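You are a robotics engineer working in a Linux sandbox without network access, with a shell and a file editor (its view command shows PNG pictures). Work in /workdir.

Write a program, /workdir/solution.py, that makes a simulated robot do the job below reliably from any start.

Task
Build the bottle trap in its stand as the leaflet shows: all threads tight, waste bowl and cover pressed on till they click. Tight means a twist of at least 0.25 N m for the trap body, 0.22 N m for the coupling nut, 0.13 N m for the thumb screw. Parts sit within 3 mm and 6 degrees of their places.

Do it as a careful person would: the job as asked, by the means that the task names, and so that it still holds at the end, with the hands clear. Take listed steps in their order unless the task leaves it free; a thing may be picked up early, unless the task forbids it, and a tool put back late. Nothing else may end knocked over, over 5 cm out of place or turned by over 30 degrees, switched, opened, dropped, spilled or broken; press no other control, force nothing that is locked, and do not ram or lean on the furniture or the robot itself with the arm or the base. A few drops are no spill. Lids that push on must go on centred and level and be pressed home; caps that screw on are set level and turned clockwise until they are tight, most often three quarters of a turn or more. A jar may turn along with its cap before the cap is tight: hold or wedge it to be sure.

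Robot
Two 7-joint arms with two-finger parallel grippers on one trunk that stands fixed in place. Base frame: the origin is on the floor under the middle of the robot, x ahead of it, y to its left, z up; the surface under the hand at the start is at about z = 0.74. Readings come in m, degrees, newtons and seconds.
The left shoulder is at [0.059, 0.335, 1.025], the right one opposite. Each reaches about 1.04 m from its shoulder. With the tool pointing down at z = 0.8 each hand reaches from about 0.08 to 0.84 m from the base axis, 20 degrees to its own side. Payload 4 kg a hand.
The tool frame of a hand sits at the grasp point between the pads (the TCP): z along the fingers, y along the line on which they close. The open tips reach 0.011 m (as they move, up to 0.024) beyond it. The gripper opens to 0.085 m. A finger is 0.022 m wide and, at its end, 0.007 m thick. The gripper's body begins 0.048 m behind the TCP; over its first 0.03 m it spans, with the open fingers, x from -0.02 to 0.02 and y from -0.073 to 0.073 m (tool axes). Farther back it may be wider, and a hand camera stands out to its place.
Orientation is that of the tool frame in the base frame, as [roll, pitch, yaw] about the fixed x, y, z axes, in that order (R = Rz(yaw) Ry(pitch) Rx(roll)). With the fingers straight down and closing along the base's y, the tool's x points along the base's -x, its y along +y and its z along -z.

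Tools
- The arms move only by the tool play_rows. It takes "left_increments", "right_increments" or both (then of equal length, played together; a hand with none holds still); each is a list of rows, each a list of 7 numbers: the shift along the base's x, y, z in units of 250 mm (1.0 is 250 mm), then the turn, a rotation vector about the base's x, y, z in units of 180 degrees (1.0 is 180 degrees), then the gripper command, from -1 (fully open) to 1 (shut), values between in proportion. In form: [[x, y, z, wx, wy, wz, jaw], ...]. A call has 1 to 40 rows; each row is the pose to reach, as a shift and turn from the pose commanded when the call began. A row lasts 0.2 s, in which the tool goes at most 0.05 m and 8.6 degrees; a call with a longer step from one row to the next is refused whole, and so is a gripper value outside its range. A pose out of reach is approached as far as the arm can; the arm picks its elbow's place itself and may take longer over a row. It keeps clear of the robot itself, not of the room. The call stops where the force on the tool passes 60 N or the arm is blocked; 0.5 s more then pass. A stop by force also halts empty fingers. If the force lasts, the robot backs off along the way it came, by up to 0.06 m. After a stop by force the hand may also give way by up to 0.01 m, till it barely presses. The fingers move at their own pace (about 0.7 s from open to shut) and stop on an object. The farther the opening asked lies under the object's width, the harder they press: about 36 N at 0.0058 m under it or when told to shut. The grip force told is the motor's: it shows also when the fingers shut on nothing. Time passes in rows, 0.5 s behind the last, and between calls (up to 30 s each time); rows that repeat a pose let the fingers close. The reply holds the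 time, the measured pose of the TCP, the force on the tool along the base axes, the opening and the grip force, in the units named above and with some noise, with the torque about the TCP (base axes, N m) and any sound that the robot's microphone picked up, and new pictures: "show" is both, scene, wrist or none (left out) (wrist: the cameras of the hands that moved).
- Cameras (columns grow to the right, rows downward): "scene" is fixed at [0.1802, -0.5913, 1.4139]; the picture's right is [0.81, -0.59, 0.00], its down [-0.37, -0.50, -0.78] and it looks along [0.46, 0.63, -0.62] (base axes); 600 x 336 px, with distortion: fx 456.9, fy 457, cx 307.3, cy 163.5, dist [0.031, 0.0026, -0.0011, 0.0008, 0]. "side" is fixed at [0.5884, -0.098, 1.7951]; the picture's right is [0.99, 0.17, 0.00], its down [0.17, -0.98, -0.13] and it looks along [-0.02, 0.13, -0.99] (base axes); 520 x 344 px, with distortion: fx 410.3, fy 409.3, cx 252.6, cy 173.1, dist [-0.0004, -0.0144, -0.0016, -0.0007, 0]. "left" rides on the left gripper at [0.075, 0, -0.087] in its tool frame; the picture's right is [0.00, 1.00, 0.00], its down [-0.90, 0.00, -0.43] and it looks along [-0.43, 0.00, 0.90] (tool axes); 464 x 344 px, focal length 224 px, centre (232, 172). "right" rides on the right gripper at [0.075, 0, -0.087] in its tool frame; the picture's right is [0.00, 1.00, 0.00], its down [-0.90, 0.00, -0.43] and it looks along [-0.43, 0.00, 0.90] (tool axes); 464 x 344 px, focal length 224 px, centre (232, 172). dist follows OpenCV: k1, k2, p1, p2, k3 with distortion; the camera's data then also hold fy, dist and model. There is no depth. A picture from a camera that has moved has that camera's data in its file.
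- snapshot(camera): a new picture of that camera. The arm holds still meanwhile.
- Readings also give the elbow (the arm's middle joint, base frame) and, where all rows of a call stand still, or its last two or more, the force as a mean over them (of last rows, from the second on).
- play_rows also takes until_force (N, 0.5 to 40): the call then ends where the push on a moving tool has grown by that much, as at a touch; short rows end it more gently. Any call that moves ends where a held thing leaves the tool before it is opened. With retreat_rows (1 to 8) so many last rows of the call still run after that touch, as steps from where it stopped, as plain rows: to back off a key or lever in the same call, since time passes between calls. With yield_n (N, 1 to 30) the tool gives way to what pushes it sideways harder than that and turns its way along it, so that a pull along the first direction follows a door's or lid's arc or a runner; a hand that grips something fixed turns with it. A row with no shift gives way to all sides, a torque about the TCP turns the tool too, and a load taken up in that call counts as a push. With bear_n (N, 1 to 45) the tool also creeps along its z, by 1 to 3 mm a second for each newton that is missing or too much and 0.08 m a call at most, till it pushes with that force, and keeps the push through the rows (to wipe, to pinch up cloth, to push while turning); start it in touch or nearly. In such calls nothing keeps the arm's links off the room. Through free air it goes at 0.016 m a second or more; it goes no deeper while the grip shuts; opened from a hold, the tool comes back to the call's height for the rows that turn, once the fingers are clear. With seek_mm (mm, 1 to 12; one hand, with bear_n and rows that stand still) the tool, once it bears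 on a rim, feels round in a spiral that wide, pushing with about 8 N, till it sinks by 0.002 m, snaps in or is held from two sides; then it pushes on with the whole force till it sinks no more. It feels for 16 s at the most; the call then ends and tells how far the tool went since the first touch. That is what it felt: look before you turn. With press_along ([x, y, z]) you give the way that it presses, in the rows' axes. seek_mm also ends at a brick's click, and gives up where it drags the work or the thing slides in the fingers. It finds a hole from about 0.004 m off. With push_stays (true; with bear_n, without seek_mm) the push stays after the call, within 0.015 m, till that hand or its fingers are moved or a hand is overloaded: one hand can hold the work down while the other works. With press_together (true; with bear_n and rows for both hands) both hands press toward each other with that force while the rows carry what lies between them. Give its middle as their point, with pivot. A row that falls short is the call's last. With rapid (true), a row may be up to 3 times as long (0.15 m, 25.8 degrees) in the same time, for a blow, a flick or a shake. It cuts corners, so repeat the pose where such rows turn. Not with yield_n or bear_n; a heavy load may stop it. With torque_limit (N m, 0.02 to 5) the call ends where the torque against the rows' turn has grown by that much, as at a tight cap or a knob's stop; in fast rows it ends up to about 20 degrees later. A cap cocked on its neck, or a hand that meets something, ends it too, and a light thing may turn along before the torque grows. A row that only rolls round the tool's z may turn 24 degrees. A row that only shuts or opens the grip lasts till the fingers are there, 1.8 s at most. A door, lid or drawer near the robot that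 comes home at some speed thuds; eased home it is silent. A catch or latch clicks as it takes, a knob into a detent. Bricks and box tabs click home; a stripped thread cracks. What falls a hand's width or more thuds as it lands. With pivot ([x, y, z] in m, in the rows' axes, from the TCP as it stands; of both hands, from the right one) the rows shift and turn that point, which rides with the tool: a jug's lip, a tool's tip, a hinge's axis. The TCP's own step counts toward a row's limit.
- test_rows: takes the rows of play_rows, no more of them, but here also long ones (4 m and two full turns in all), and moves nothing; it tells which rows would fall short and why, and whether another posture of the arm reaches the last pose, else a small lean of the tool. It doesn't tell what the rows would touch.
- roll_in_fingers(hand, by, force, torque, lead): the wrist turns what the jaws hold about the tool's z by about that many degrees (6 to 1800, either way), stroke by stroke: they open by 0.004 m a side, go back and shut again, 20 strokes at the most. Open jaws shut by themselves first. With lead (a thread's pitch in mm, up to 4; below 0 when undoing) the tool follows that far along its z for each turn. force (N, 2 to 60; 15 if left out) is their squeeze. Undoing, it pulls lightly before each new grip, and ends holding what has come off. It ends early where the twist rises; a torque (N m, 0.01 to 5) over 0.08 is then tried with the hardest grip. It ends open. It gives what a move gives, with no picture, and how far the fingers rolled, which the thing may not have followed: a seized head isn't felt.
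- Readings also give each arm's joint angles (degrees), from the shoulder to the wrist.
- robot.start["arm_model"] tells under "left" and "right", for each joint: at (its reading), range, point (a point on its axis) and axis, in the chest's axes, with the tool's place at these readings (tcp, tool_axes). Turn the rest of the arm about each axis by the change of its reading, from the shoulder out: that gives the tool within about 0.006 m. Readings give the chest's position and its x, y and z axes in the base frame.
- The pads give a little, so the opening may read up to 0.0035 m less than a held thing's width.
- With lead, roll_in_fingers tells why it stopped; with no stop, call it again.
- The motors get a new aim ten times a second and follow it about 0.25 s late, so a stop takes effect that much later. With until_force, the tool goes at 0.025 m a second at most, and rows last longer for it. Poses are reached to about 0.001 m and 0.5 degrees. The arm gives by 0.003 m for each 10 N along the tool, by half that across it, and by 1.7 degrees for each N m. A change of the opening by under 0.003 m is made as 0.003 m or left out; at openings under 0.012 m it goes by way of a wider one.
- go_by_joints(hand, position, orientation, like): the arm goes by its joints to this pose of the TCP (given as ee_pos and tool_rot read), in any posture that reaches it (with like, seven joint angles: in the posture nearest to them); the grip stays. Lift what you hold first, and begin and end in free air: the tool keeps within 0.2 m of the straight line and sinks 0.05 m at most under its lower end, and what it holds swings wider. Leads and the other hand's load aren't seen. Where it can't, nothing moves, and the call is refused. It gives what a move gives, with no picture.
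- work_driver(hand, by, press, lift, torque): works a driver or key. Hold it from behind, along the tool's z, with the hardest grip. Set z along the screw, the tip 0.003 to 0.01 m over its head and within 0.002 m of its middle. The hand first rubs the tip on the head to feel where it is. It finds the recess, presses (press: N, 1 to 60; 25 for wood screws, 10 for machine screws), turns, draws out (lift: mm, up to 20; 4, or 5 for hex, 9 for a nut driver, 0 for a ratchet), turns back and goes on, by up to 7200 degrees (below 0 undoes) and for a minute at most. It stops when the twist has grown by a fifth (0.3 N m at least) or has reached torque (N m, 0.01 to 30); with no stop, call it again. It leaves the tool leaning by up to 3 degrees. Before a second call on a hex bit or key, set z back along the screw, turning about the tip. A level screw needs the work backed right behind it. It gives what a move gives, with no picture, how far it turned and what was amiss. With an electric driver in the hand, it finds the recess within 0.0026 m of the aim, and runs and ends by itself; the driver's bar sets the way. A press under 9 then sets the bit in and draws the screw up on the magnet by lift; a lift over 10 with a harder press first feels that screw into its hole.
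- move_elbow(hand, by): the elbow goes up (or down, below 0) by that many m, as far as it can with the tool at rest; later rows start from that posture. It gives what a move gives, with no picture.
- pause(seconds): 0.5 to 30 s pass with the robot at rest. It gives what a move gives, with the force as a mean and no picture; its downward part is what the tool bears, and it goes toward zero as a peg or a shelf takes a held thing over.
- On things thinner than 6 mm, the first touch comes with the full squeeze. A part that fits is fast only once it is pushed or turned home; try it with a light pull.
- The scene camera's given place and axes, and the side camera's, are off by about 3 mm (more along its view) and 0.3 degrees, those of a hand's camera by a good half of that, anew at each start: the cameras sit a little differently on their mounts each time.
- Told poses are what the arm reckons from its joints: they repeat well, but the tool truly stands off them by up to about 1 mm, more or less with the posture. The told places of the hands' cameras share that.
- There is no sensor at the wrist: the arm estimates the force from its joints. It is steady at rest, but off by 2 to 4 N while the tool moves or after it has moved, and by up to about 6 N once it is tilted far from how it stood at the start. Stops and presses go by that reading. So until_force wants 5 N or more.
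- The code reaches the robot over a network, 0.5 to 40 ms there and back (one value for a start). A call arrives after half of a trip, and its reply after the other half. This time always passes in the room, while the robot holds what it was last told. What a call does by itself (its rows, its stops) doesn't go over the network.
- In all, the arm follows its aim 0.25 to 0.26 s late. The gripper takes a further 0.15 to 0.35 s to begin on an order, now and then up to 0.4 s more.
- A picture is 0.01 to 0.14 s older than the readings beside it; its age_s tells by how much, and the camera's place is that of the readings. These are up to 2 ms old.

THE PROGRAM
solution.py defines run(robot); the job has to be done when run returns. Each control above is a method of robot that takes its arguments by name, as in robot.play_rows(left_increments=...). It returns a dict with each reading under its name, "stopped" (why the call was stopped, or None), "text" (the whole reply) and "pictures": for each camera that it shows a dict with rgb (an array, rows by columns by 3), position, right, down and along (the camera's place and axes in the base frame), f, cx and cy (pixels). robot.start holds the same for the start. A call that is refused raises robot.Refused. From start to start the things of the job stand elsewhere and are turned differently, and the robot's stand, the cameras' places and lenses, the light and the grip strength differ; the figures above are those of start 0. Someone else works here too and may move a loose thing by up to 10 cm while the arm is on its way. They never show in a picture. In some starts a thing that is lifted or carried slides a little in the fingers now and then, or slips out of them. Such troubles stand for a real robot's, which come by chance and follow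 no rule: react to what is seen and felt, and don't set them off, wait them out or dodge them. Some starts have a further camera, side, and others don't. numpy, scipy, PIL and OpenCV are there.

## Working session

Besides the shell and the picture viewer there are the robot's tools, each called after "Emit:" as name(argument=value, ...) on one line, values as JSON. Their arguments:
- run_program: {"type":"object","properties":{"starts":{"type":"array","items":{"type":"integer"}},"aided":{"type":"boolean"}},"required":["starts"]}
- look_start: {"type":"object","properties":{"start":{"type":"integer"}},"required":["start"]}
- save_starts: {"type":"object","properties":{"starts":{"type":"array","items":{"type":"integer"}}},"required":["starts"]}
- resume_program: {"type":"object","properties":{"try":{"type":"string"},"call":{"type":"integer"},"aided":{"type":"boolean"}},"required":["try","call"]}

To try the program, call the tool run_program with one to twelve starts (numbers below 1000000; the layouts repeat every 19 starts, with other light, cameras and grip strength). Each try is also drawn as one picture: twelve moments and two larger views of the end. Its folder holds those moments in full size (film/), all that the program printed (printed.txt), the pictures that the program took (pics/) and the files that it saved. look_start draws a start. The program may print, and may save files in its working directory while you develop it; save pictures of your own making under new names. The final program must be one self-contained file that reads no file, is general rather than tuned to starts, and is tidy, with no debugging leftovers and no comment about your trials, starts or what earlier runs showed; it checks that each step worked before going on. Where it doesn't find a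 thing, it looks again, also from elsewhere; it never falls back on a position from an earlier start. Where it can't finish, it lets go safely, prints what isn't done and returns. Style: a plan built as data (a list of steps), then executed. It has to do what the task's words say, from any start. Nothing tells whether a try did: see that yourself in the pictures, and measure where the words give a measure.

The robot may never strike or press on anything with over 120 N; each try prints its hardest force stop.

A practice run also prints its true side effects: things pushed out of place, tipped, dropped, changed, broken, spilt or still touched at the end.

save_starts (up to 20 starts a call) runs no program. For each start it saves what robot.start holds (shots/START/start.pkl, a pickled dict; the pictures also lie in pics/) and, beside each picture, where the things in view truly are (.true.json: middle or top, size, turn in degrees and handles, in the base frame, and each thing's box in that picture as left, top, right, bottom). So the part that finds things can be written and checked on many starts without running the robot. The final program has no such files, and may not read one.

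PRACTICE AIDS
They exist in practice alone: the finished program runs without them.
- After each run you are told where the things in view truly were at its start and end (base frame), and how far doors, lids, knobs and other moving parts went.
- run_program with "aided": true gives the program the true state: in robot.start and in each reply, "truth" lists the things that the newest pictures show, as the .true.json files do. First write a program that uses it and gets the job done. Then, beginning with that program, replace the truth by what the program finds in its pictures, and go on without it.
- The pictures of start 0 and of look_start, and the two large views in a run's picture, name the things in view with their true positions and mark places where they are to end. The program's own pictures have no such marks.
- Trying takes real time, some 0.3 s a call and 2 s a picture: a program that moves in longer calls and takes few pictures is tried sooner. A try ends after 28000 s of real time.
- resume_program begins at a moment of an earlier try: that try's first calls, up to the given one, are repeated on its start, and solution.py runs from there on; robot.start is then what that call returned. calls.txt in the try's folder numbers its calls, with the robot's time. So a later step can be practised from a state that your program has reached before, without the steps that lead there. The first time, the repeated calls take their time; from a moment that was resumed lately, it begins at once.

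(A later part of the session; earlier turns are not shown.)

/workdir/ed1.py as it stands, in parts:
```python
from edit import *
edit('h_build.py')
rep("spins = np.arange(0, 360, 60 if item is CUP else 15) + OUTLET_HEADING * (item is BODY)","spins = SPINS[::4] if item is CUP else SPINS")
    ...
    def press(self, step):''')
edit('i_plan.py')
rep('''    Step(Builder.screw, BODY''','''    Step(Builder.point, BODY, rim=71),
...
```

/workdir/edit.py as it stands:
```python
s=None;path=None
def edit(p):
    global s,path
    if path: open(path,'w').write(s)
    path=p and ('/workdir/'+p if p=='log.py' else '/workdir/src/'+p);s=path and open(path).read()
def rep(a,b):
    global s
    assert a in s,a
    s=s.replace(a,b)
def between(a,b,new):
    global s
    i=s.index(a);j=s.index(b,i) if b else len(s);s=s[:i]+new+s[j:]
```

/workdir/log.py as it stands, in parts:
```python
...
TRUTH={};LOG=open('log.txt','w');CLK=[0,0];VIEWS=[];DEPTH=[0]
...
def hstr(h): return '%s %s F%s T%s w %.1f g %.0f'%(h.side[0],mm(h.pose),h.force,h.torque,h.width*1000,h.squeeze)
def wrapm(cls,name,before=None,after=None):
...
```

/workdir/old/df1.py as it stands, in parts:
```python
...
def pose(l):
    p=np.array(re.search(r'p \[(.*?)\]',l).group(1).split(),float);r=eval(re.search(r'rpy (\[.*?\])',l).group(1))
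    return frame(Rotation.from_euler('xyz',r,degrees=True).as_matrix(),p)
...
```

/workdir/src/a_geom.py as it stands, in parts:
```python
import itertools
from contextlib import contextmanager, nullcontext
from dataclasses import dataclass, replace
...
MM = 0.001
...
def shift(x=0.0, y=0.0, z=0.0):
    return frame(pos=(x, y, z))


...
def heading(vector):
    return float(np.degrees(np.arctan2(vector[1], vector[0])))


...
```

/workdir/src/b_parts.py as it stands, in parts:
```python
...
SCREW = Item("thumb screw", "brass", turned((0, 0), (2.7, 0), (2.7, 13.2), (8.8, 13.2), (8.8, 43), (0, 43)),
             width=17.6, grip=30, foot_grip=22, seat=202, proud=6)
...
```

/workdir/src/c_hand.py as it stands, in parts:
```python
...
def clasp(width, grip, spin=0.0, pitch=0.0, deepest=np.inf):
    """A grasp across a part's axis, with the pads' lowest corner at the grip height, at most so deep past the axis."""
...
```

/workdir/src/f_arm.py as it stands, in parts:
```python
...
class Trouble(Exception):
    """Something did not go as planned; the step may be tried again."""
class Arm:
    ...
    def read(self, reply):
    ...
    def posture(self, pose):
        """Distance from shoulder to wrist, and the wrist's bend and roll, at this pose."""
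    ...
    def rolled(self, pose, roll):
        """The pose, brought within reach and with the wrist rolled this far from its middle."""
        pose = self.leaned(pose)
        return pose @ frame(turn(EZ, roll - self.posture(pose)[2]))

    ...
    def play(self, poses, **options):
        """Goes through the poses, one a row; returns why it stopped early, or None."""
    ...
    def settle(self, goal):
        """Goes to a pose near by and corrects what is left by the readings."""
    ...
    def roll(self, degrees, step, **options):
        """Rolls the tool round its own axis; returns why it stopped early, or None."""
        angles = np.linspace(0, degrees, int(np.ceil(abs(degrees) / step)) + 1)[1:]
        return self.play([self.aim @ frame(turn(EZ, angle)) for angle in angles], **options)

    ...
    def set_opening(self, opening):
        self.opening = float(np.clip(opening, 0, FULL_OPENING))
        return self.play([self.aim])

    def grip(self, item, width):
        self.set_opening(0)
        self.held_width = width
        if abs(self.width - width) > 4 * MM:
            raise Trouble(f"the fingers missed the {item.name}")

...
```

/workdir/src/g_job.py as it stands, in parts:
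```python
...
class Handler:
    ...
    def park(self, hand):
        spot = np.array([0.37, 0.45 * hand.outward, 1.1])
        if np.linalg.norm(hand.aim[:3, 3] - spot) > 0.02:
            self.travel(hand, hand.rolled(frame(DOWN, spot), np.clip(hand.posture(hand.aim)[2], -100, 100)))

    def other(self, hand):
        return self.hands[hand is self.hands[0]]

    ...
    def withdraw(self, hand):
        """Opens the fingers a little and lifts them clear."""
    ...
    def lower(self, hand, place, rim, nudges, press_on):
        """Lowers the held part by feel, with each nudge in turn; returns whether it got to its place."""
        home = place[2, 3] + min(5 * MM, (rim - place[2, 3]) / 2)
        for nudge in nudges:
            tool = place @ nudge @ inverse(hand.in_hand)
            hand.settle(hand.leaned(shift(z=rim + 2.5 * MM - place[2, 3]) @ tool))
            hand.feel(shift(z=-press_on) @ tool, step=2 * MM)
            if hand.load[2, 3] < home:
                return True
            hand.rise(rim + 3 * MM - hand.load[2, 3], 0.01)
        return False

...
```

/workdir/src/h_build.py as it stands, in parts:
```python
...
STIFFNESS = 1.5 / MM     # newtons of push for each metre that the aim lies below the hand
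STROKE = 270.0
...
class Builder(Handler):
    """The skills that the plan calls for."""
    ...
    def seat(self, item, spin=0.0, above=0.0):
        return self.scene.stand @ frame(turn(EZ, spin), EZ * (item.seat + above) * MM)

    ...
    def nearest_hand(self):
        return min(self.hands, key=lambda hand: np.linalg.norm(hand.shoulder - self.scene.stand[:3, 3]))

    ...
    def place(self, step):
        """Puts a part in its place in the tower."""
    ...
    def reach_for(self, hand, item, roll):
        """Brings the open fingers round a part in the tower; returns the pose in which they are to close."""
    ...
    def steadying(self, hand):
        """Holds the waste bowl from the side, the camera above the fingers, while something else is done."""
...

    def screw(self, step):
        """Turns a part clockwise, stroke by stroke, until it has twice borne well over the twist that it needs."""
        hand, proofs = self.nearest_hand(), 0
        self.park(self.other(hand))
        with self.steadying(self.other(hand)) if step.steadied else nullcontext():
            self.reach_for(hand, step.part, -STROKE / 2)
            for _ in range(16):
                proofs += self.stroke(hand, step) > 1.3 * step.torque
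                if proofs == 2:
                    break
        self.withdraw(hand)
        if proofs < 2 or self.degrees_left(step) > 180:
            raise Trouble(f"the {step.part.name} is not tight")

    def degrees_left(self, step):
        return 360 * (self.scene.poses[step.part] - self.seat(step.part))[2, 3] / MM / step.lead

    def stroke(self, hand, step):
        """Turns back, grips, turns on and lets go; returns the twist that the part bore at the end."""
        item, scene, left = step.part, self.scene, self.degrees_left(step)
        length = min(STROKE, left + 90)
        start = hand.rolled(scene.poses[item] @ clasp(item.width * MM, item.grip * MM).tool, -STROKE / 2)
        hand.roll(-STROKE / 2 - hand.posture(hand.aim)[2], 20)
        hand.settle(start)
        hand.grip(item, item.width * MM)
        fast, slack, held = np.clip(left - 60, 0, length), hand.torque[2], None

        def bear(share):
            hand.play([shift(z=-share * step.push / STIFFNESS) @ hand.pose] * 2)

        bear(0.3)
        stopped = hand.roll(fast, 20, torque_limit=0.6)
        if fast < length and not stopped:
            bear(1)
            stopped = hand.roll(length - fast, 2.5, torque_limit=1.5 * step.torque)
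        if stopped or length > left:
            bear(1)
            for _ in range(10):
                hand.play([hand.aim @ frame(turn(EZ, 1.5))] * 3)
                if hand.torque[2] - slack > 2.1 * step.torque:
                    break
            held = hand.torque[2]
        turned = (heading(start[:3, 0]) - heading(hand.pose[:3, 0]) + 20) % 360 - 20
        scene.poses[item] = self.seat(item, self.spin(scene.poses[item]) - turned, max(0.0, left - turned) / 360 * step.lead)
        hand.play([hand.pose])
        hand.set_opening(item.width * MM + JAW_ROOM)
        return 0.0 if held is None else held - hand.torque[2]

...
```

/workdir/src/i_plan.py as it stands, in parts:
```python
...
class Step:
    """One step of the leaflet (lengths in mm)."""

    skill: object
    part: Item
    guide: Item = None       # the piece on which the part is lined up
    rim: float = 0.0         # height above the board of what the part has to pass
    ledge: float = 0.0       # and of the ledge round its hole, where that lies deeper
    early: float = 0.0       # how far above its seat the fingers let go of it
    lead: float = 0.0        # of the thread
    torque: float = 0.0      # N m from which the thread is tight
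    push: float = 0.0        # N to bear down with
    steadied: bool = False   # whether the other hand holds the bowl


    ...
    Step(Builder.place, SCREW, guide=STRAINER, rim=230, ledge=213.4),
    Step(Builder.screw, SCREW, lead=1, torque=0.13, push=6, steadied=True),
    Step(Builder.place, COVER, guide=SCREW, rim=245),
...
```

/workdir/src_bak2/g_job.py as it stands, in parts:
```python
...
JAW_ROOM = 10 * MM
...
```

```bash
cd /workdir; cat src/e_scene.py; cat log.py; cat y3.py; cat mk3.sh lg.sh sm.sh ex.sh
```

```text
# ---------------------------------------------------------------- finding things

CELL = 2 * MM
CONVINCING, UPSIDE_DOWN_DOUBT, LEANING_DOUBT = 0.36, 0.13, 0.03
LEVEL, ASKEW = (6, 6, 0.5, 0.3, 0.3, 12), (6, 6, 5, 10, 10, 12)


def evidence(views, colour, points):
    """From -0.5 to 0.5, how well the views agree that there is something of this colour at each point."""
    total, count = 0.0, 0.5
    for view in views:
        at = view.pixels(view.project(points))
        total, count = total + (view.share(colour)[at] - 0.5) * view.free[at], count + view.free[at]
    return np.float32(total / count)


def footprint(points, cell):
    """A filter that answers to the ground covered by the points, with other colours round it."""
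    half = int(np.linalg.norm(points[:, :2], axis=1).max() / cell) + 7
    covered = np.zeros((2 * half + 1,) * 2, np.uint8)
    covered[tuple(np.round(points[:, :2] / cell).astype(int).T + half)] = 1
    covered = cv2.morphologyEx(covered, cv2.MORPH_CLOSE, np.ones((3, 3), np.uint8))
    distance = ndimage.distance_transform_edt(~ndimage.binary_fill_holes(covered))
    border = (distance > 2) & (distance < 7)
    return np.float32(covered / covered.sum() - 0.6 * border / border.sum())


def likely_poses(item, rest, views, ground, count, step=12, apart=0.03):
    """The poses on the ground, a grid of points, at which the item's colour fills its footprint best."""
    rest = shift(*-apply(rest, item.shape.middle)[:2]) @ rest
    cloud = apply(rest, item.shape.cloud)
    found = evidence(views, item.colour, ground + EZ * np.median(cloud[:, 2]))
    yaws = np.arange(0, (item.period if abs(rest[2, 2]) > 0.99 else 360) or 1, step)
    cell = ground[1, 0, 0] - ground[0, 0, 0]
    answers = np.array([cv2.filter2D(found, -1, footprint(cloud @ turn(EZ, yaw).T, cell)) for yaw in yaws])
    best, poses = answers.max(0), []
    for _ in range(count):
        at = np.unravel_index(best.argmax(), best.shape)
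        if best[at] < 0.4 * answers.max():
            break
        poses.append(frame(turn(EZ, yaws[answers[:, at[0], at[1]].argmax()]), ground[at]) @ rest)
        best[np.linalg.norm(ground - ground[at], axis=2) < apart] = -1
    return poses


def best_views(views, item, pose, others=(), count=4):
    """The views that show most of the item, and largest."""
    shown = [view.shown(item, pose, others) for view in views]
    worth = [share ** 2 / np.linalg.norm(view.eye - pose[:3, 3]) for view, share in zip(views, shown)]
    return [views[i] for i in np.argsort(worth)[::-1][:count] if shown[i] > 0.2]


def agreement(item, pose, views, others=(), moves=np.zeros((1, 3))):
    """From 0 to 1, how well the views bear out the item at the pose, after each of the moves."""
    total, weight = np.zeros(len(moves)), 0.05
    for view in views:
        score, shown = view.agreement(item, pose, others, moves)
        total, weight = total + score * shown, weight + shown
    return total / weight


def track(item, pose, views, others=(), reach=8 * MM, slack=LEVEL):
    """Looks for the item on the level near a pose; returns how convincing the find is, and its pose."""
    views = best_views(views, item, pose, others)
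    moves = level_moves(reach, CELL)
    pose = shift(*moves[agreement(item, pose, views, others, moves).argmax()]) @ pose
    pose = fit(item.shape, pose, views, slack, others)
    return agreement(item, pose, views, others)[0], pose


def ground_grid(centre, half_size, cell=CELL):
    x, y = (np.arange(middle - half, middle + half, cell) for middle, half in zip(centre[:2], half_size))
    return np.stack(np.broadcast_arrays(x[:, None], y, centre[2]), -1)


def find_slab(item, views, ground, load=()):
    """Finds the board or the stand, with its load, whichever way round it lies; returns the score and the pose."""
    poses = [frame(turn(EZ, wrap(heading(pose[:3, 0]), 180) + extra), pose[:3, 3])
             for pose in likely_poses(item, np.eye(4), views, ground, 4 if load else 1, step=3, apart=0.1)
             for extra in range(0, int(item.period), 180)]
    return max((track(item, pose, views, [(shape, pose @ place) for shape, place in load], 24 * MM, (8, 8, 1, 0.1, 0.1, 3))
                for pose in poses), key=lambda find: find[0])


def is_upright(item, pose):
    return (abs(pose[2, 2]) if item.is_ring else pose[2, 2]) > 0.75


def keyed(pose, views, others=()):
    """The cup's pose, turned about its axis to where the views show the edges of its hexagon foot."""
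    barrel, foot = (Shape(solid) for solid in CUP.shape.solids)
    turns, scores = [frame(turn(EZ, spin)) for spin in np.arange(CUP.period)], 0
    for view in views:
        centred = fit(barrel, pose, [view], (2, 2, 0.3, 0.3, 0.3, 0.3), others)
        scores += np.array([view.clarity(foot, centred @ spin, [(barrel, centred), *others])[0] for spin in turns])
    return pose @ turns[ndimage.gaussian_filter1d(scores, 2, mode="wrap").argmax()]


def shared_out(items, finds):
    """The finds, best first, led by those that give each item a spot of its own with the best scores in all."""
    finds, spots, best = sorted(finds, key=lambda find: -find[0]), [], {}
    for find in finds:
        _, pose, item, _ = find
        middle = apply(pose, item.shape.middle)[:2]
        spot = next((i for i, other in enumerate(spots) if np.linalg.norm(other - middle) < 20 * MM), len(spots))
        spots += [middle] * (spot == len(spots))
        best.setdefault((items.index(item), spot), find)
    table = np.zeros((len(items), len(spots)))
    for at, find in best.items():
        table[at] = max(find[0] - CONVINCING, 0)
    chosen = [best[at] for at in zip(*optimize.linear_sum_assignment(-table)) if table[at]]
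    return sorted(chosen, key=lambda find: -find[0]) + finds


class Scene:
    """Where the board, the stand and the parts are, and which parts are built in."""

    def __init__(self, board, stand):
        self.board, self.stand = board, stand
        self.poses, self.scores, self.built, self.fallen, self.reliefs = {}, {}, [], set(), {}
        self.grid = ground_grid(board[:3, 3], (0.45, 0.6))
        self.backdrop = np.zeros(self.grid.shape[:2])

    def floor(self, points):
        """The height of the table, the board or the stand's plate under each point."""
        height = np.full(np.shape(points)[:-1], self.board[2, 3] - BOARD_THICKNESS)
        for item, pose in ((BOARD, self.board), (STAND, self.stand)):
            slab = item.shape.solids[0]
            over = np.all(np.abs(apply(inverse(pose), points)[..., :2]) < slab.high[:2], -1)
            height = np.where(over, pose[2, 3] + slab.high[2], height)
        return height

    def clearance(self, item, pose):
        """How far the item at this pose is above the floor, or a ring above the rails; below 0 if it is sunk in."""
        points = apply(pose, item.shape.cloud)
        on_rails = FIXTURES.contains(apply(inverse(self.board), points) * (1, 1, 0) + EZ * RAIL_HEIGHT / 2)
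        return np.min(points[:, 2] - self.floor(points) - RAIL_HEIGHT * on_rails * item.is_ring)

    def cells(self, points):
        index = np.round((points[..., :2] - self.grid[0, 0, :2]) / CELL).astype(int)
        return tuple(np.moveaxis(np.clip(index, 0, np.array(self.grid.shape[:2]) - 1), -1, 0))

    def others(self, *without):
        return [(item.shape, pose) for item, pose in self.poses.items() if item not in without]

    def move_tower(self, stand):
        """Moves the stand on the level, with all that is built in it."""
        stand = frame(turn(EZ, heading(stand[:3, 0])), (*stand[:2, 3], self.stand[2, 3]))
        for item in self.built:
            self.poses[item] = stand @ inverse(self.stand) @ self.poses[item]
        self.stand = stand

    def on_tower(self, pose):
        """Whether something at this pose is in the stand or over it."""
        offset = pose[:3, 3] - self.stand[:3, 3]
        return bool(np.linalg.norm(offset[:2]) < 25 * MM and offset[2] > 15 * MM)

    def relief(self, *without):
        key = [pose.tobytes() for pose in (self.stand, *(pose for _, pose in self.others(*without)))]
        if self.reliefs.get(without, [None])[0] != key:
            self.reliefs = {**dict(list(self.reliefs.items())[-1:]), without: (key, Relief(self, without))}
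        return self.reliefs[without][1]

    def top(self):
        """The height of the highest part."""
        return max([apply(pose, shape.cloud)[:, 2].max() for shape, pose in self.others()] + [self.board[2, 3] + 0.04])

    def clashes(self, item, pose):
        """Whether the item at this pose would share its room with another loose part."""
        inner = apply(pose, item.shape.samples)
        for other, place in self.poses.items():
            local = apply(inverse(place), inner)
            inside = np.all((local > other.shape.cloud.min(0)) & (local < other.shape.cloud.max(0)), 1)
            if other is not item and inside.mean() > 0.3:
                return True
        return False

    def leaning(self, item, pose, views):
        """The best find near a pose for a part that has fallen and may lean on something, or lie on it."""
        views, others, options = best_views(views, item, pose), self.others(), []
        moves = np.array(list(itertools.product(range(-12, 13, 3), range(-12, 13, 3), (0, 4, 8)))) * MM
        for tilt, side in [(0, 0), *itertools.product((10, 22, 36, 52), range(0, 360, 40))]:
            tilted = turned_about(pose, apply(pose, item.shape.middle), turn(turn(EZ, side)[:, 0], tilt))
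            points = apply(tilted, item.shape.cloud)
            tilted = shift(z=self.floor(points).min() - points[:, 2].min()) @ tilted
            tried = moves if tilt else np.concatenate([moves + EZ * height * MM for height in range(0, 60, 12)])
            scores = agreement(item, tilted, views, others, tried)
            options.append((scores.max(), shift(*tried[scores.argmax()]) @ tilted))
        best = sorted(options, key=lambda option: -option[0])[:3]
        return max((track(item, pose, views, others, 2 * MM, ASKEW) for _, pose in best), key=lambda find: find[0])

    def spun(self, item, pose, views):
        """The pose, turned about the item's own axis to where the views bear it out best."""
        others = self.others()
        views = best_views(views, item, pose, others, 6)
        if item is CUP:
            return keyed(pose, views, others)
        return max((pose @ frame(turn(EZ, spin)) for spin in range(0, 360, 10)),
                   key=lambda option: agreement(item, option, views, others)[0] + 10 * min(self.clearance(item, option), 0))

    def search(self, items, views, margin=0.12):
        """Searches the board, and the table within the margin of it, for the items; returns those not found."""
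        corners = apply(self.board, [(x, y, 0) for x in (-1, 1) for y in (-1, 1)] * np.r_[BOARD_HALF_SIZE, 0])
        ground = ground_grid(self.board[:3, 3], np.ptp(corners, axis=0) / 2 + margin)
        ground[..., 2] = self.floor(ground)
        for item in items:
            self.poses.pop(item, None)
        finds = []
        for item in items:
            rivals, own = sum(other.colour in kin_of(item.colour) for other in PARTS), []
            for rest in item.rests:
                slack = ASKEW if item is BODY and abs(rest[2, 2]) < 0.99 else LEVEL
                for pose in likely_poses(item, rest, views, ground, rivals + 3):
                    if not self.clashes(item, pose):
                        score, pose = track(item, pose, views, self.others(), slack=slack)
                        afloat = abs(self.clearance(item, pose)) > 4 * MM
                        own.append((score - 2 * LEANING_DOUBT * afloat, pose, item, slack))
            own.sort(key=lambda find: -find[0])
            if own and own[0][0] < max(0.9 * self.scores.get(item, 0), CONVINCING):
                leaning = [self.leaning(item, find[1], views) for find in own[:3]]
                own += [(score - LEANING_DOUBT, pose, item, ASKEW) for score, pose in leaning]
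            finds += [(score - UPSIDE_DOWN_DOUBT * (item not in self.fallen and pose[2, 2] < -0.9), pose, *rest)
                      for score, pose, *rest in own]
        for score, pose, item, slack in shared_out(items, finds):
            least = max(CONVINCING, 0.7 * self.scores.get(item, 0))
            if score > least and item not in self.poses and not self.clashes(item, pose):
                if item.period:
                    slack = slack[:5] + (0.3,) if item is CUP else slack
                    score, pose = track(item, self.spun(item, pose, views), views, self.others(), slack=slack)
                self.poses[item] = pose
                self.scores.setdefault(item, score)
        return [item for item in items if item not in self.poses]

    def map_backdrop(self, views):
        """Takes whatever hides the table behind the board for a slope like that of the propped leaflet."""
        table = self.grid - EZ * BOARD_THICKNESS
        bare = np.zeros(table.shape[:2], np.float32)
        for view in views:
            at = view.pixels(view.project(table))
            bare = np.maximum(bare, (view.share("table") + view.share("board"))[at] * view.free[at])
        for shape, pose in self.others():
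            bare[self.cells(apply(pose, shape.cloud))] = 1
        hidden = cv2.morphologyEx(np.uint8(bare < 0.5), cv2.MORPH_OPEN, np.ones((12, 12), np.uint8))
        behind = apply(inverse(self.board), table)[..., 0] * np.sign(self.board[0, 0]) - BOARD_HALF_SIZE[0]
        self.backdrop = hidden * (behind > 0) * (table[..., 2] + np.minimum(0.01 + 1.6 * behind, 0.26))


class Relief:
    """The heights of all that stands on the table, widened by a few margins."""

    MARGINS = (12 * MM, 8 * MM, 4 * MM)

    def __init__(self, scene, without=()):
        self.cells = scene.cells
        heights = np.float32(np.maximum(scene.floor(scene.grid), scene.backdrop))
        for shape, pose in [(FIXTURES, scene.board), (STAND.shape, scene.stand)] + scene.others(*without):
            points = apply(pose, shape.cloud)
            np.maximum.at(heights, self.cells(points), points[:, 2])
        discs = [cv2.getStructuringElement(cv2.MORPH_ELLIPSE, (2 * round(m / CELL) + 1,) * 2) for m in self.MARGINS]
        self.heights = [cv2.dilate(heights, disc) for disc in discs]

    def room(self, points):
        """The widest margin with which the points can be lowered to where they are, or 0."""
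        at, height = self.cells(points), points[:, 2]
        for margin, heights in zip(self.MARGINS, self.heights):
            if np.all(height - np.minimum(height - height.min(), margin) / 2 > heights[at] + 0.1 * MM):
                return margin
        return 0.0

    def lack(self, points):
        """How far the points have to rise to be well clear."""
        return np.max(self.heights[0][self.cells(points)] - points[:, 2]) + self.MARGINS[0]
# ---- dev logging
import pickle,time,traceback,sys
np.set_printoptions(suppress=True,precision=2,linewidth=220)
TRUTH={};LOG=open('log.txt','w');CLK=[0,0];VIEWS=[];DEPTH=[0]
def log(*a): print('%4d %6.1f'%(CLK[1],CLK[0]),'  '*DEPTH[0],*a,file=LOG,flush=True)
class Spy:
    def __init__(s,r):
        s._r=r;s.start=r.start;s.Refused=r.Refused
        for t in r.start.get('truth') or []: TRUTH[t['name']]=t
    def __getattr__(s,n):
        f=getattr(s._r,n)
        def g(**k):
            o=f(**k);CLK[1]+=1;CLK[0]=o.get('clock',CLK[0])
            for t in o.get('truth') or []: TRUTH[t['name']]=t
            ex=[l for l in o.get('text','').split('\n') if l.startswith('heard')]
            if o.get('stopped') or ex or n=='move_elbow': log('!',n,str(o.get('stopped'))[:110],*ex)
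            return o
        return g
def mm(P): return np.round(P[:3,3]*1000,1)
def tstr(it):
    t=TRUTH.get({'stand':'trap stand'}.get(it.name,it.name))
    if not t: return ''
    c=np.array(t['centre'])
    if it is BODY and t['tilt']<20: c=c-turn(EZ,t['yaw'])[:,0]*0.02
    return 'TRUE %s yaw %s tilt %s z %s'%(np.round(c[:2]*1000),t['yaw'],t['tilt'],t['foot_top_z'])
def pstr(P): return '%s yaw %.1f tilt %.1f'%(mm(P),heading(P[:3,0]),angle_between(P[:3,2],EZ))
def hstr(h): return '%s %s F%s T%s w %.1f g %.0f'%(h.side[0],mm(h.pose),h.force,h.torque,h.width*1000,h.squeeze)
def wrapm(cls,name,before=None,after=None):
    f=getattr(cls,name)
    def g(*a,**k):
        if before: log(name,before(*a,**k))
        DEPTH[0]+=1
        try: r=f(*a,**k)
        finally: DEPTH[0]-=1
        if after:
            m=after(r,*a,**k)
            if m: log(name+':',m)
        return r
    setattr(cls,name,g)
LAST={}
_track,_agree,_fit=track,agreement,fit
def track(item,*a,**k):
    r=_track(item,*a,**k);LAST[item.name]=r;return r
def agreement(item,*a,**k):
    r=_agree(item,*a,**k);LAST['score']=r;return r
def fit(*a,**k):
    r=_fit(*a,**k);LAST['fit']=r;return r
def _look(r,h):
    VIEWS.append(dict(side=h.side,call=CLK[1],rgb=np.uint8(h.robot._last['rgb']) if 0 else None,told=r.told,tool=r.tool,w=r.opening,mount=h.mount,tint=h.tint,f=r.focal,c=r.centre,truth=dict(TRUTH),
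      held=h.held and h.held.name,in_hand=h.in_hand,poses={i.name:p for i,p in BUILDER[0].scene.poses.items()} if BUILDER[0].scene else {},stand=BUILDER[0].scene and BUILDER[0].scene.stand,board=BUILDER[0].scene and BUILDER[0].scene.board))
    return ''
BUILDER=[None]
wrapm(Handler,'__init__',after=lambda r,s,rb:BUILDER.__setitem__(0,s))
wrapm(Arm,'look',after=_look)
wrapm(Handler,'survey',after=lambda r,s:'\n'+'\n'.join('      %-14s %.2f %s %s'%(i.name,s.scene.scores[i],pstr(p),tstr(i)) for i,p in s.scene.poses.items())+'\n stand '+pstr(s.scene.stand)+tstr(STAND))
wrapm(Handler,'feel_board',after=lambda r,s,h,v:'%s %.2f'%(h.side,h.correction[2]*1000))
wrapm(Handler,'search',before=lambda s,i:[x.name for x in i],after=lambda r,s,i:[(x.name,pstr(s.scene.poses[x]),tstr(x)) for x in i])
wrapm(Handler,'confirm',after=lambda r,s,v,i,**k:'%.2f/%.2f %s %s'%(LAST.get(i.name,[0])[0],s.scene.scores[i],pstr(s.scene.poses[i]),tstr(i)))
wrapm(Handler,'pick',before=lambda s,i,w:'%s %s pitch %.0f w %.0f cost %.1f posture %s -> %s'%(i.name,w.hand.side,angle_between(w.grasp.tool[:3,2],-EZ),w.grasp.width*1000,w.cost,np.array(w.hand.posture(s.scene.poses[i]@w.grasp.tool)),np.array(w.hand.posture(w.goal@w.grasp.tool))))
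wrapm(Handler,'check_held',before=None,after=lambda r,s,h,v:'in hand %s axis %s | %s %s'%(mm(h.in_hand),h.in_hand[:3,2]*57.3,pstr(v.tool@h.in_hand),tstr(h.held)))
wrapm(Handler,'let_go',before=lambda s,h,p=None:' part '+pstr(h.pose@h.in_hand))
wrapm(Arm,'settle',after=lambda r,h,g:SET.append((CLK[1],gap(h.pose,g)[0]*1000)));SET=[]
wrapm(Handler,'turn_over',before=lambda s,i:'#### '+i.name)
wrapm(Builder,'level_ring',before=lambda *a:'')
wrapm(Handler,'relocate',before=lambda s,i,*a,**k:(i.name,k))
wrapm(Arm,'feel',after=lambda r,h,g,*a,**k:(r or h.held) and '%s %s goal %s %s'%(r,hstr(h),mm(g),'foot %.1f'%((h.pose@h.in_hand)[2,3]*1000) if h.held else ''))
wrapm(Builder,'find_tower',after=lambda r,s,g,v=None,o=():v and 'shown %.2f stand %.2f yaw %.1f/%s | %s %.2f %s %s'%(v[0].shown(STAND,r,[*s.scene.others(),*o]),LAST.get('stand',[0])[0],heading(r[:3,0]),TRUTH.get('trap stand',{}).get('yaw'),g.name,_agree(g,LAST['fit'],v,[*s.scene.others(g),*o])[0],pstr(LAST['fit']),tstr(g)))
wrapm(Builder,'inspect',after=lambda r,s,h,i:'%s %.2f %s vs %s %s'%(r,LAST['score'][0],pstr(LAST['fit']),mm(s.scene.poses[i]),tstr(i)))
wrapm(Builder,'stroke',after=lambda r,s,h,st:'twist %.2f left %.0f %s yaw %.1f'%(r,s.degrees_left(st),hstr(h),heading(h.pose[:3,0])))
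wrapm(Builder,'examine',after=lambda r,s,h,st:'%s %.2f/%.2f %s %s'%(st.part in s.scene.built,LAST['score'][0],s.scene.scores[st.part],pstr(s.scene.poses[st.part]) if st.part in s.scene.poses else 'ABSENT',tstr(st.part)))
wrapm(Builder,'recover',before=lambda s,st,t:'#### '+repr(t))
wrapm(Builder,'put_away',before=lambda s,h:h.held.name)
wrapm(Arm,'grip',after=lambda r,h,i,w:i not in BUILDER[0].scene.built and hstr(h))
STATES={}
def snap(b,st):
    sc=b.scene;nm=lambda d:{i.name:v for i,v in d.items()}
    STATES[CLK[1]]=dict(step=[i for i,s in enumerate(PLAN) if s is st][0],board=sc.board,stand=sc.stand,poses=nm(sc.poses),scores=nm(sc.scores),built=[i.name for i in sc.built],backdrop=np.float16(sc.backdrop),last=nm(b.last_seen),
        hands=[{k:getattr(h,k) for k in ('correction','mount','tint','aim','opening','clicked','held_width')} for h in b.hands],start={k:v for k,v in START[0].items() if k not in('pictures','truth','text')})
    return '==== '+st.part.name
def restore(b,S):
    BY={p.name:p for p in PARTS};nm=lambda d:{BY[i]:v for i,v in d.items()}
    sc=b.scene=Scene(S['board'],S['stand']);sc.poses,sc.scores,sc.built,sc.backdrop,b.last_seen=nm(S['poses']),nm(S['scores']),[BY[n] for n in S['built']],np.float64(S['backdrop']),nm(S['last'])
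    for h,d in zip(b.hands,S['hands']): h.__dict__.update(d)
START=[None];RESUME=None
_follow=Arm.follow
def follow(h,poses):
    try: _follow(h,poses)
    except Trouble as e:
        k=int(np.argmin([gap(h.pose,p)[0] for p in poses]))
        log('SHORT',hstr(h),'near',k,len(poses),mm(poses[k]),'gap',np.array(gap(h.pose,poses[k]))*(1000,1),'posture',np.array(h.posture(poses[k])),'last',mm(poses[-1]),np.array(h.posture(poses[-1])),'q',h.joints,'elbow',h.elbow,'z',h.pose[:3,2],[l for l in h.reply['text'].split('\n') if not l.startswith(('clock','left','right','chest','truth'))][:3]);raise
Arm.follow=follow
for n in ('place','press','screw'):
    old=getattr(Builder,n);wrapm(Builder,n,before=snap);getattr(Builder,n).__name__=n
    PLAN=[replace(st,skill=getattr(Builder,n)) if st.skill is old else st for st in PLAN]
_run=run
def run(robot):
    global PLAN
    try:
        if RESUME:
            o=robot.pause(seconds=0.5);robot.start.update({**RESUME['start'],**o});PLAN0=PLAN
            def survey(b): restore(b,RESUME);[h.rest() for h in b.hands]
            Handler.survey=survey;_snap=RESUME['step']
            for i in range(_snap): PLAN[i]=replace(PLAN[i],skill=lambda *a:None)
        START[0]=robot.start;_run(Spy(robot))
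    except Exception as e:
        log(traceback.format_exc());print('EXC',repr(e))
    finally: log('settle',np.round([e for _,e in SET],1));pickle.dump(VIEWS,open('views.pkl','wb'));pickle.dump(STATES,open('states.pkl','wb'))
ATTEMPTS=5
def tyaw(hand,*names):
    o=hand.robot.snapshot(camera='scene')
    return [TRUTH[n]['yaw'] for n in names]
def exp_screw(self,step):
    snap(self,step);log('screw ====',step.part.name)
    hand=self.nearest_hand();oth=self.other(hand);item=step.part;scene=self.scene
    self.park(oth)
    names=[item.name,'waste strainer','fibre washer','waste bowl']
    with self.steadying(oth):
        self.reach_for(hand,item,-STROKE/2);log('start yaw',tyaw(hand,*names))
        while self.degrees_left(step)>1: self.stroke(hand,step)
        log('yaw',tyaw(hand,*names))
        def begin(roll=-96):
            start=hand.rolled(scene.poses[item]@clasp(item.width*MM,item.grip*MM).tool,roll)
            hand.roll(roll-hand.posture(hand.aim)[2],20);hand.settle(start);return start
        def steps(n,d):
            out=[]
            for i in range(n):
                hand.play([hand.aim@frame(turn(EZ,d))]);out.append((hand.torque[2],hand.force[2]))
            return np.array(out)
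        begin();b=steps(20,8);log('free %.3f F %.1f'%tuple(b.mean(0)))
        for depth in (4,8,12,16,20,26):
            s=begin();hand.grip(item,item.width*MM);g=hand.squeeze;hand.play([shift(z=-depth*MM)@s]*2)
            o=steps(20,8);log('depth %d twist %.3f F %.1f dz %.1f g %.0f w %.1f'%(depth,*(o.mean(0)-b.mean(0)),(hand.pose-s)[2,3]*1000,g,hand.width*1000),o[:,0]-b[:,0].mean(),tyaw(hand,*names))
            hand.play([hand.pose]);hand.play([shift(z=(s-hand.pose)[2,3])@hand.pose]*2);hand.set_opening(item.width*MM+JAW_ROOM)
        begin();b=steps(20,8);log('free %.3f F %.1f'%tuple(b.mean(0)),tyaw(hand,*names))
    self.withdraw(hand)
exp_screw.__name__='screw'
PLAN=[replace(st,skill=exp_screw) if st.steadied else st for st in PLAN]
#!/bin/bash
(for f in src/*.py; do cat $f; echo; echo; done; cat log.py "$@") > solution.py
#!/bin/bash
# usage: lg.sh RUN [from-regex] : shows the log
f=$(ls -d runs/$1*/ | head -1)log.txt
if [ -n "$2" ]; then sed -n "/$2/,\$p" $f; else cat $f; fi | grep -v 'the force on the tool changed' | grep -v 'move_elbow None' | grep -v '^    \(try\|[~ ]*\^\)' | cut -c1-${W:-230}
#!/bin/bash
# usage: sm.sh RUN : troubles of each start
for d in runs/$1_start*; do echo "== $d: $(tail -1 $d/calls.txt | cut -d' ' -f1,2) | $(tail -1 $d/printed.txt | cut -c1-150)"; grep -a '####\|relocate\|SHORT\|Traceback' $d/log.txt | cut -c1-${W:-130} | head -${N:-14}; done
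#!/bin/bash
# usage: ex.sh RUN_startS from to [width]
awk -v a=$2 -v b=$3 '$1>=a && $1<=b' runs/$1/log.txt | grep -av 'force on the tool changed\|move_elbow None' | cut -c1-${4:-190}
```

```bash
cd /workdir; for s in 0 2 8 10 11; do echo "== $s"; W=200 ./lg.sh 058_start$s 'screw ==== thumb' | grep -a 'yaw \[\|depth\|free\|stroke' | cut -c1-60,150-220 | head -30; done; grep -a 'depth' runs/058_start0/log.txt | cut -c1-260
```

```text
== 0
1021 1332.6  start yaw [-163.0, -166.0, -135.0, -76.0]
1033 1347.5  stroke: twist 0.00 left 1890 l [ 637.    51.5 1
1045 1366.2  stroke: twist 0.00 left 1619 l [ 637.3   50.8 1
1058 1385.5  stroke: twist 0.00 left 1349 l [ 637.5   51.6 1
1070 1404.0  stroke: twist 0.00 left 1079 l [ 637.1   51.3 1
1083 1423.3  stroke: twist 0.00 left 809 l [ 637.7   51.2 10
1096 1442.7  stroke: twist 0.00 left 538 l [ 638.5   51.4 10
1109 1462.1  stroke: twist 0.00 left 268 l [ 637.3   51.5 10
1135 1501.0  stroke: twist 0.08 left 0 l [ 637.4   51.3 1010
1136 1501.0  yaw [-163.0, -169.0, -137.0, -76.0]
1164 1525.7  free 0.007 F -0.1
1189 1546.8  depth 4 twist 0.172 F 3.6 dz -3.6 g 36 w 18.0 [ 0.04 0.09] [178.0, -172.0, -139.0, -76.0]
1223 1576.5  depth 8 twist 0.166 F 6.6 dz -5.2 g 36 w 18.0 [ 0.19 0.09] [137.0, -175.0, -142.0, -76.0]
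1257 1607.3  depth 12 twist 0.188 F 8.7 dz -7.3 g 36 w 17.6 8 0.32 0.17] [121.0, -179.0, -145.0, -76.0]
1291 1636.9  depth 16 twist 0.248 F 11.3 dz -7.9 g 35 w 18.02  0.22 0.26] [83.0, 175.0, -150.0, -77.0]
1319 1661.1  depth 20 twist 0.360 F 15.9 dz -8.2 g 36 w 17.643 0.3  0.45] [54.0, 173.0, -151.0, -77.0]
1347 1684.8  depth 26 twist 0.434 F 22.8 dz -8.1 g 36 w 18.043 0.55 0.38] [47.0, 171.0, -153.0, -77.0]
1379 1711.0  free 0.052 F -0.5 [48.0, 172.0, -152.0, -76.0]
== 2
1042 1379.6  start yaw [-164.0, 42.0, -135.0, -75.0]
1048 1389.1  stroke: twist 0.00 left 1890 l [ 585.5   50.4 1
1061 1407.6  stroke: twist 0.00 left 1619 l [ 586.4   50.8 1
1069 1422.1  stroke: twist 0.00 left 1349 l [ 585.3   50.6 1
1082 1440.3  stroke: twist 0.00 left 1079 l [ 585.2   50.7 1
1095 1458.4  stroke: twist 0.00 left 809 l [ 585.4   50.8 10
1102 1472.6  stroke: twist 0.00 left 539 l [ 585.4   51.  10
1115 1491.0  stroke: twist 0.00 left 268 l [ 585.7   50.1 10
1141 1530.1  stroke: twist 0.10 left 0 l [ 584.5   50.5 1011
1142 1530.1  yaw [-169.0, 38.0, -137.0, -74.0]
1170 1553.3  free -0.098 F -0.8
1201 1578.1  depth 4 twist 0.201 F 4.4 dz -2.7 g 44 w 17.5 [ 0.17 0.28] [170.0, 34.0, -139.0, -75.0]
1235 1607.3  depth 8 twist 0.244 F 6.8 dz -4.2 g 45 w 17.5 [ 0.34 0.29] [104.0, 30.0, -143.0, -75.0]
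1269 1636.0  depth 12 twist 0.260 F 10.9 dz -6.1 g 45 w 17.932 0.42 0.36] [48.0, 27.0, -146.0, -75.0]
1303 1663.0  depth 16 twist 0.334 F 13.3 dz -8.8 g 45 w 17.942 0.53 0.49] [47.0, 26.0, -146.0, -75.0]
1331 1686.1  depth 20 twist 0.307 F 16.7 dz -8.9 g 45 w 17.933 0.45 0.24] [48.0, 25.0, -146.0, -75.0]
1365 1713.6  depth 26 twist 0.420 F 24.4 dz -8.8 g 45 w 17.951 0.71 0.42] [47.0, 24.0, -147.0, -75.0]
1392 1735.1  free -0.088 F -0.8 [48.0, 25.0, -146.0, -74.0]
== 8
1044 1428.3  start yaw [-74.0, -111.0, -150.0, -88.0]
1057 1443.6  stroke: twist 0.00 left 1890 r [ 690.3  -99.9 1
1070 1463.4  stroke: twist 0.00 left 1621 r [ 690.4 -100.  1
1083 1483.1  stroke: twist 0.00 left 1351 r [ 689.8  -98.4 1
1096 1502.8  stroke: twist 0.00 left 1081 r [ 690.6 -100.1 1
1109 1524.5  stroke: twist 0.00 left 811 r [ 690.8  -99.6 10
1122 1544.2  stroke: twist 0.00 left 541 r [ 690.4 -100.2 10
1129 1561.5  stroke: twist 0.00 left 271 r [ 690.6 -100.6 10
1152 1595.5  stroke: twist 0.10 left 12 r [ 689.2 -100.1 101
1177 1624.5  stroke: twist 0.12 left 0 r [ 689.7 -100.9 1011
1178 1624.5  yaw [-72.0, -116.0, -153.0, -88.0]
1204 1643.6  free 0.033 F -0.9
1235 1668.7  depth 4 twist 0.150 F 3.8 dz -3.9 g 36 w 17.9 [ 0.2  0.06] [-85.0, -119.0, -155.0, -88.0]
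1263 1693.0  depth 8 twist 0.138 F 6.6 dz -5.5 g 36 w 17.9 [ 0.08 0.21] [-125.0, -122.0, -157.0, -88.0]
1294 1718.7  depth 12 twist 0.165 F 7.6 dz -7.5 g 36 w 17.9 4 0.14 0.16] [-137.0, -126.0, -161.0, -89.0]
1328 1746.9  depth 16 twist 0.236 F 11.1 dz -7.2 g 36 w 17.927 0.29 0.29] [-155.0, -132.0, -166.0, -89.0]
1362 1775.2  depth 20 twist 0.311 F 15.6 dz -7.7 g 36 w 17.947  0.45  0.43  0.39  0.56  0.42] [-178.0, -142.0, 
1396 1804.0  depth 26 twist 0.510 F 23.4 dz -8.4 g 35 w 17.952 0.71 0.62] [137.0, -148.0, 180.0, -90.0]
1422 1825.7  free 0.048 F -0.9 [138.0, -147.0, -179.0, -89.0
== 10
1065 1391.6  start yaw [-149.0, 106.0, -136.0, -75.0]
1078 1406.5  stroke: twist 0.00 left 1889 l [ 636.4   51.8 1
1087 1422.7  stroke: twist 0.00 left 1620 l [ 636.7   52.5 1
1100 1443.3  stroke: twist 0.00 left 1349 l [ 636.8   52.7 1
1113 1462.7  stroke: twist 0.00 left 1078 l [ 637.2   52.4 1
1126 1482.0  stroke: twist 0.00 left 808 l [ 637.5   51.8 10
1134 1497.9  stroke: twist 0.00 left 538 l [ 637.3   52.8 10
1147 1517.5  stroke: twist 0.00 left 267 l [ 636.9   52.4 10
1171 1554.5  stroke: twist 0.15 left 0 l [ 638.1   51.4 1011
1172 1554.5  yaw [-146.0, 102.0, -138.0, -75.0]
1200 1578.7  free 0.138 F 1.4
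1231 1603.8  depth 4 twist 0.131 F 3.4 dz -2.8 g 32 w 17.8 [ 0.23 0.11] [-175.0, 98.0, -141.0, -75.0]
1265 1631.6  depth 8 twist 0.182 F 5.3 dz -4.8 g 32 w 17.8 [ 0.19 0.19] [107.0, 97.0, -141.0, -76.0]
1299 1662.4  depth 12 twist 0.196 F 7.1 dz -8.1 g 32 w 17.8 2 0.22 0.12] [94.0, 97.0, -141.0, -76.0]
1333 1690.2  depth 16 twist 0.242 F 11.3 dz -7.9 g 32 w 17.838 0.21 0.25] [85.0, 96.0, -142.0, -76.0]
1364 1715.8  depth 20 twist 0.299 F 15.3 dz -8.0 g 32 w 17.829 0.42 0.35] [72.0, 94.0, -143.0, -76.0]
1393 1739.9  depth 26 twist 0.423 F 22.6 dz -8.2 g 32 w 17.838 0.55 0.45] [63.0, 92.0, -144.0, -77.0]
1425 1765.3  free 0.127 F 1.8 [64.0, 93.0, -143.0, -76.0]
== 11
1243 1648.2  start yaw [162.0, -32.0, -134.0, -25.0]
1255 1662.3  stroke: twist 0.00 left 1891 r [ 636.6  -50.1 1
1268 1682.0  stroke: twist 0.00 left 1621 r [ 636.9  -50.7 1
1278 1700.0  stroke: twist 0.00 left 1351 r [ 636.8  -50.7 1
1291 1720.1  stroke: twist 0.00 left 1081 r [ 636.9  -49.6 1
1304 1739.6  stroke: twist 0.00 left 811 r [ 635.7  -50.4 10
1317 1759.5  stroke: twist 0.00 left 541 r [ 636.6  -49.4 10
1330 1778.7  stroke: twist 0.00 left 271 r [ 636.7  -50.  10
1356 1812.4  stroke: twist 0.04 left 27 r [ 635.4  -50.1 101
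1381 1842.7  stroke: twist 0.19 left 0 r [ 635.6  -51.4 1011
1382 1842.7  yaw [162.0, -37.0, -137.0, -26.0]
1410 1863.3  free 0.055 F 1.3
1441 1888.5  depth 4 twist 0.161 F 3.9 dz -2.1 g 36 w 18.0 [  0.31  0.2   0.2   0.3   0.2 ] [147.0, -41.0, -139
1475 1916.7  depth 8 twist 0.138 F 5.8 dz -4.9 g 36 w 17.6 [  0.35  0.24  0.27  0.09  0.12] [105.0, -44.0, -141
1509 1947.7  depth 12 twist 0.169 F 8.4 dz -7.2 g 36 w 17.6 7  0.36  0.36  0.4   0.15  0.09] [63.0, -45.0, -142
1543 1976.2  depth 16 twist 0.254 F 11.3 dz -8.5 g 36 w 18.027 0.32 0.52] [47.0, -47.0, -144.0, -27.0]
1577 2006.0  depth 20 twist 0.246 F 15.7 dz -8.5 g 36 w 18.024  0.28  0.31  0.33  0.35  0.38] [28.0, -49.0, -14
1611 2035.9  depth 26 twist 0.457 F 21.5 dz -8.8 g 36 w 18.065 0.66 0.39] [13.0, -52.0, -147.0, -27.0]
1643 2061.8  free -0.019 F 1.6 [14.0, -51.0, -146.0, -26.0]
1189 1546.8  depth 4 twist 0.172 F 3.6 dz -3.6 g 36 w 18.0 [0.05 0.08 0.2  0.03 0.25 0.16 0.18 0.12 0.22 0.27 0.25 0.25 0.16 0.13 0.26 0.22 0.22 0.19 0.04 0.09] [178.0, -172.0, -139.0, -76.0]
1223 1576.5  depth 8 twist 0.166 F 6.6 dz -5.2 g 36 w 18.0 [0.13 0.2  0.16 0.13 0.11 0.3  0.07 0.19 0.25 0.07 0.13 0.14 0.28 0.14 0.13 0.21 0.21 0.11 0.19 0.09] [137.0, -175.0, -142.0, -76.0]
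1257 1607.3  depth 12 twist 0.188 F 8.7 dz -7.3 g 36 w 17.6 [0.1  0.32 0.12 0.   0.24 0.21 0.2  0.31 0.23 0.05 0.13 0.17 0.25 0.14 0.21 0.13 0.21 0.18 0.32 0.17] [121.0, -179.0, -145.0, -76.0]
1291 1636.9  depth 16 twist 0.248 F 11.3 dz -7.9 g 35 w 18.0 [0.22 0.1  0.13 0.25 0.21 0.26 0.32 0.21 0.32 0.2  0.28 0.2  0.3  0.39 0.23 0.37 0.23 0.2  0.22 0.26] [83.0, 175.0, -150.0, -77.0]
1319 1661.1  depth 20 twist 0.360 F 15.9 dz -8.2 g 36 w 17.6 [0.04 0.23 0.28 0.34 0.21 0.49 0.46 0.47 0.57 0.36 0.29 0.36 0.38 0.33 0.4  0.33 0.41 0.43 0.3  0.45] [54.0, 173.0, -151.0, -77.0]
1347 1684.8  depth 26 twist 0.434 F 22.8 dz -8.1 g 36 w 18.0 [0.42 0.49 0.36 0.45 0.46 0.27 0.43 0.44 0.37 0.31 0.47 0.43 0.45 0.49 0.27 0.59 0.54 0.43 0.55 0.38] [47.0, 171.0, -153.0, -77.0]
```

```bash
cd /workdir; cat edit.py; grep -a -h 'roll_in_fingers' runs/05[0-7]*/log.txt | cut -c1-200 | sed 's/^ *[0-9]* *[0-9.]* *//' | sort | uniq -c | sort -rn | head
```

```text
s=None;path=None
def edit(p):
    global s,path
    if path: open(path,'w').write(s)
    path=p and ('/workdir/'+p if p=='log.py' else '/workdir/src/'+p);s=path and open(path).read()
def rep(a,b):
    global s
    assert a in s,a
    s=s.replace(a,b)
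def between(a,b,new):
    global s
    i=s.index(a);j=s.index(b,i) if b else len(s);s=s[:i]+new+s[j:]
     10 ! roll_in_fingers the twist at the wrist rose to the torque asked for
```

```bash
cd /workdir; cat > e1.py <<'EOF'
from edit import *
edit('h_build.py')
between('    def screw(self, step):','    def degrees_left','''    def screw(self, step):
        """Turns a part clockwise, stroke by stroke, until it has twice borne well over the twist that it needs."""
        hand, proofs = self.nearest_hand(), 0
        self.park(self.other(hand))
        self.reach_for(hand, step.part, -STROKE / 2)
        for _ in range(16):
            proofs += self.stroke(hand, step) > 1.3 * step.torque
            if proofs == 2:
                break
        self.withdraw(hand)
        if proofs < 2 or self.degrees_left(step) > 180:
            raise Trouble(f"the {step.part.name} is not tight")

    def wring(self, step):
        """Runs a thin screw in, then bears down and turns on until it has three times borne the twist that it needs."""
        item, hand, proofs = step.part, self.nearest_hand(), 0
        self.park(self.other(hand))
        with self.steadying(self.other(hand)):
            self.reach_for(hand, item, -STROKE / 2)
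            for _ in range(int(np.ceil(self.degrees_left(step) / STROKE - 0.01))):
                self.bear_and_roll(hand, step, 2, 20)
            for _ in range(8):
                self.bear_and_roll(hand, step, step.push, 8)
                proofs += self.bears_twist(hand, step)
                if proofs == 3:
                    break
        self.withdraw(hand)
        if not proofs:
            raise Trouble(f"the {item.name} is not tight")

    def take_hold(self, hand, item, roll):
        """Rolls the open fingers back round a part in the tower and grips it; returns the pose in which they closed."""
        start = hand.rolled(self.scene.poses[item] @ clasp(item.width * MM, item.grip * MM).tool, roll)
        hand.roll(roll - hand.posture(hand.aim)[2], 20)
        hand.settle(start)
        hand.grip(item, item.width * MM)
        return start

    def note_turn(self, step, degrees):
        """Takes it that the step's part has gone this far down its thread."""
        spin, left = self.spin(self.scene.poses[step.part]) - degrees, max(0.0, self.degrees_left(step) - degrees)
        self.scene.poses[step.part] = self.seat(step.part, spin, left / 360 * step.lead)

    def bear_and_roll(self, hand, step, push, pace):
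        """One whole stroke with this push, at this many degrees a row; the fingers slip where the part stops."""
        start = self.take_hold(hand, step.part, -STROKE / 2)
        hand.play([shift(z=-push / STIFFNESS) @ start] * 2)
        stopped = hand.roll(STROKE, pace)
        hand.play([shift(z=(start - hand.pose)[2, 3]) @ hand.pose] * 2)
        hand.set_opening(step.part.width * MM + JAW_ROOM)
        if stopped:
            raise Trouble(f"the {step.part.name} could not be turned ({stopped})")
        self.note_turn(step, STROKE)

    def bears_twist(self, hand, step):
        """Whether the twist that the part needs can be put on it."""
        self.take_hold(hand, step.part, 0)
        hand.read(hand.robot.roll_in_fingers(hand=hand.side, by=120, force=60, torque=step.torque, lead=step.lead))
        hand.aim, tight = hand.pose, "torque asked" in (hand.reply["stopped"] or "")
        hand.set_opening(step.part.width * MM + JAW_ROOM)
        return tight

''')
between('''        item, scene, left = step.part, self.scene, self.degrees_left(step)''','''        fast, slack, held''','''        item, left = step.part, self.degrees_left(step)
        length, start = min(STROKE, left + 90), self.take_hold(hand, item, -STROKE / 2)
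''')
between('''        turned = (heading(start''','''        hand.play([hand.pose])
        hand.set_opening(item.width''','''        self.note_turn(step, (heading(start[:3, 0]) - heading(hand.pose[:3, 0]) + 20) % 360 - 20)
''')
edit('i_plan.py')
rep('''    steadied: bool = False   # whether the other hand holds the bowl
''','')
rep("Step(Builder.screw, SCREW, lead=1, torque=0.13, push=6, steadied=True)","Step(Builder.wring, SCREW, lead=1, torque=0.13, push=39)")
edit('a_geom.py')
rep("contextmanager, nullcontext","contextmanager")
edit('g_job.py')
rep("min(5 * MM, (rim - place[2, 3]) / 2)","min(8 * MM, (rim - place[2, 3]) / 2)")
edit('log.py')
rep("for n in ('place','press','screw'):","""wrapm(Builder,'bear_and_roll',after=lambda r,s,h,st,p,pc:'push %.0f left %.0f %s %s'%(p,s.degrees_left(st),hstr(h),tyaw(h,'thumb screw','waste strainer','waste bowl') if p>5 else ''))
wrapm(Builder,'bears_twist',after=lambda r,s,h,st:str(r))
wrapm(Builder,'wring',before=lambda s,st:str(tyaw(s.hands[0],'thumb screw','waste strainer','waste bowl')))
PLAN=[replace(st,skill=Builder.wring) if st.skill.__name__=='wring' else st for st in PLAN]
def tyaw(hand,*names):
    if not TRUTH: return ''
    o=hand.robot.snapshot(camera='scene')
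    return [TRUTH[n]['yaw'] for n in names]
for n in ('place','press','screw','wring'):""")
edit(None)
EOF
python e1.py; grep -n "STIFFNESS" src/*.py
```

```text
src/h_build.py:3:STIFFNESS = 1.5 / MM     # newtons of push for each metre that the aim lies below the hand
src/h_build.py:326:        hand.play([shift(z=-push / STIFFNESS) @ start] * 2)
src/h_build.py:352:            hand.play([shift(z=-share * step.push / STIFFNESS) @ hand.pose] * 2)
```

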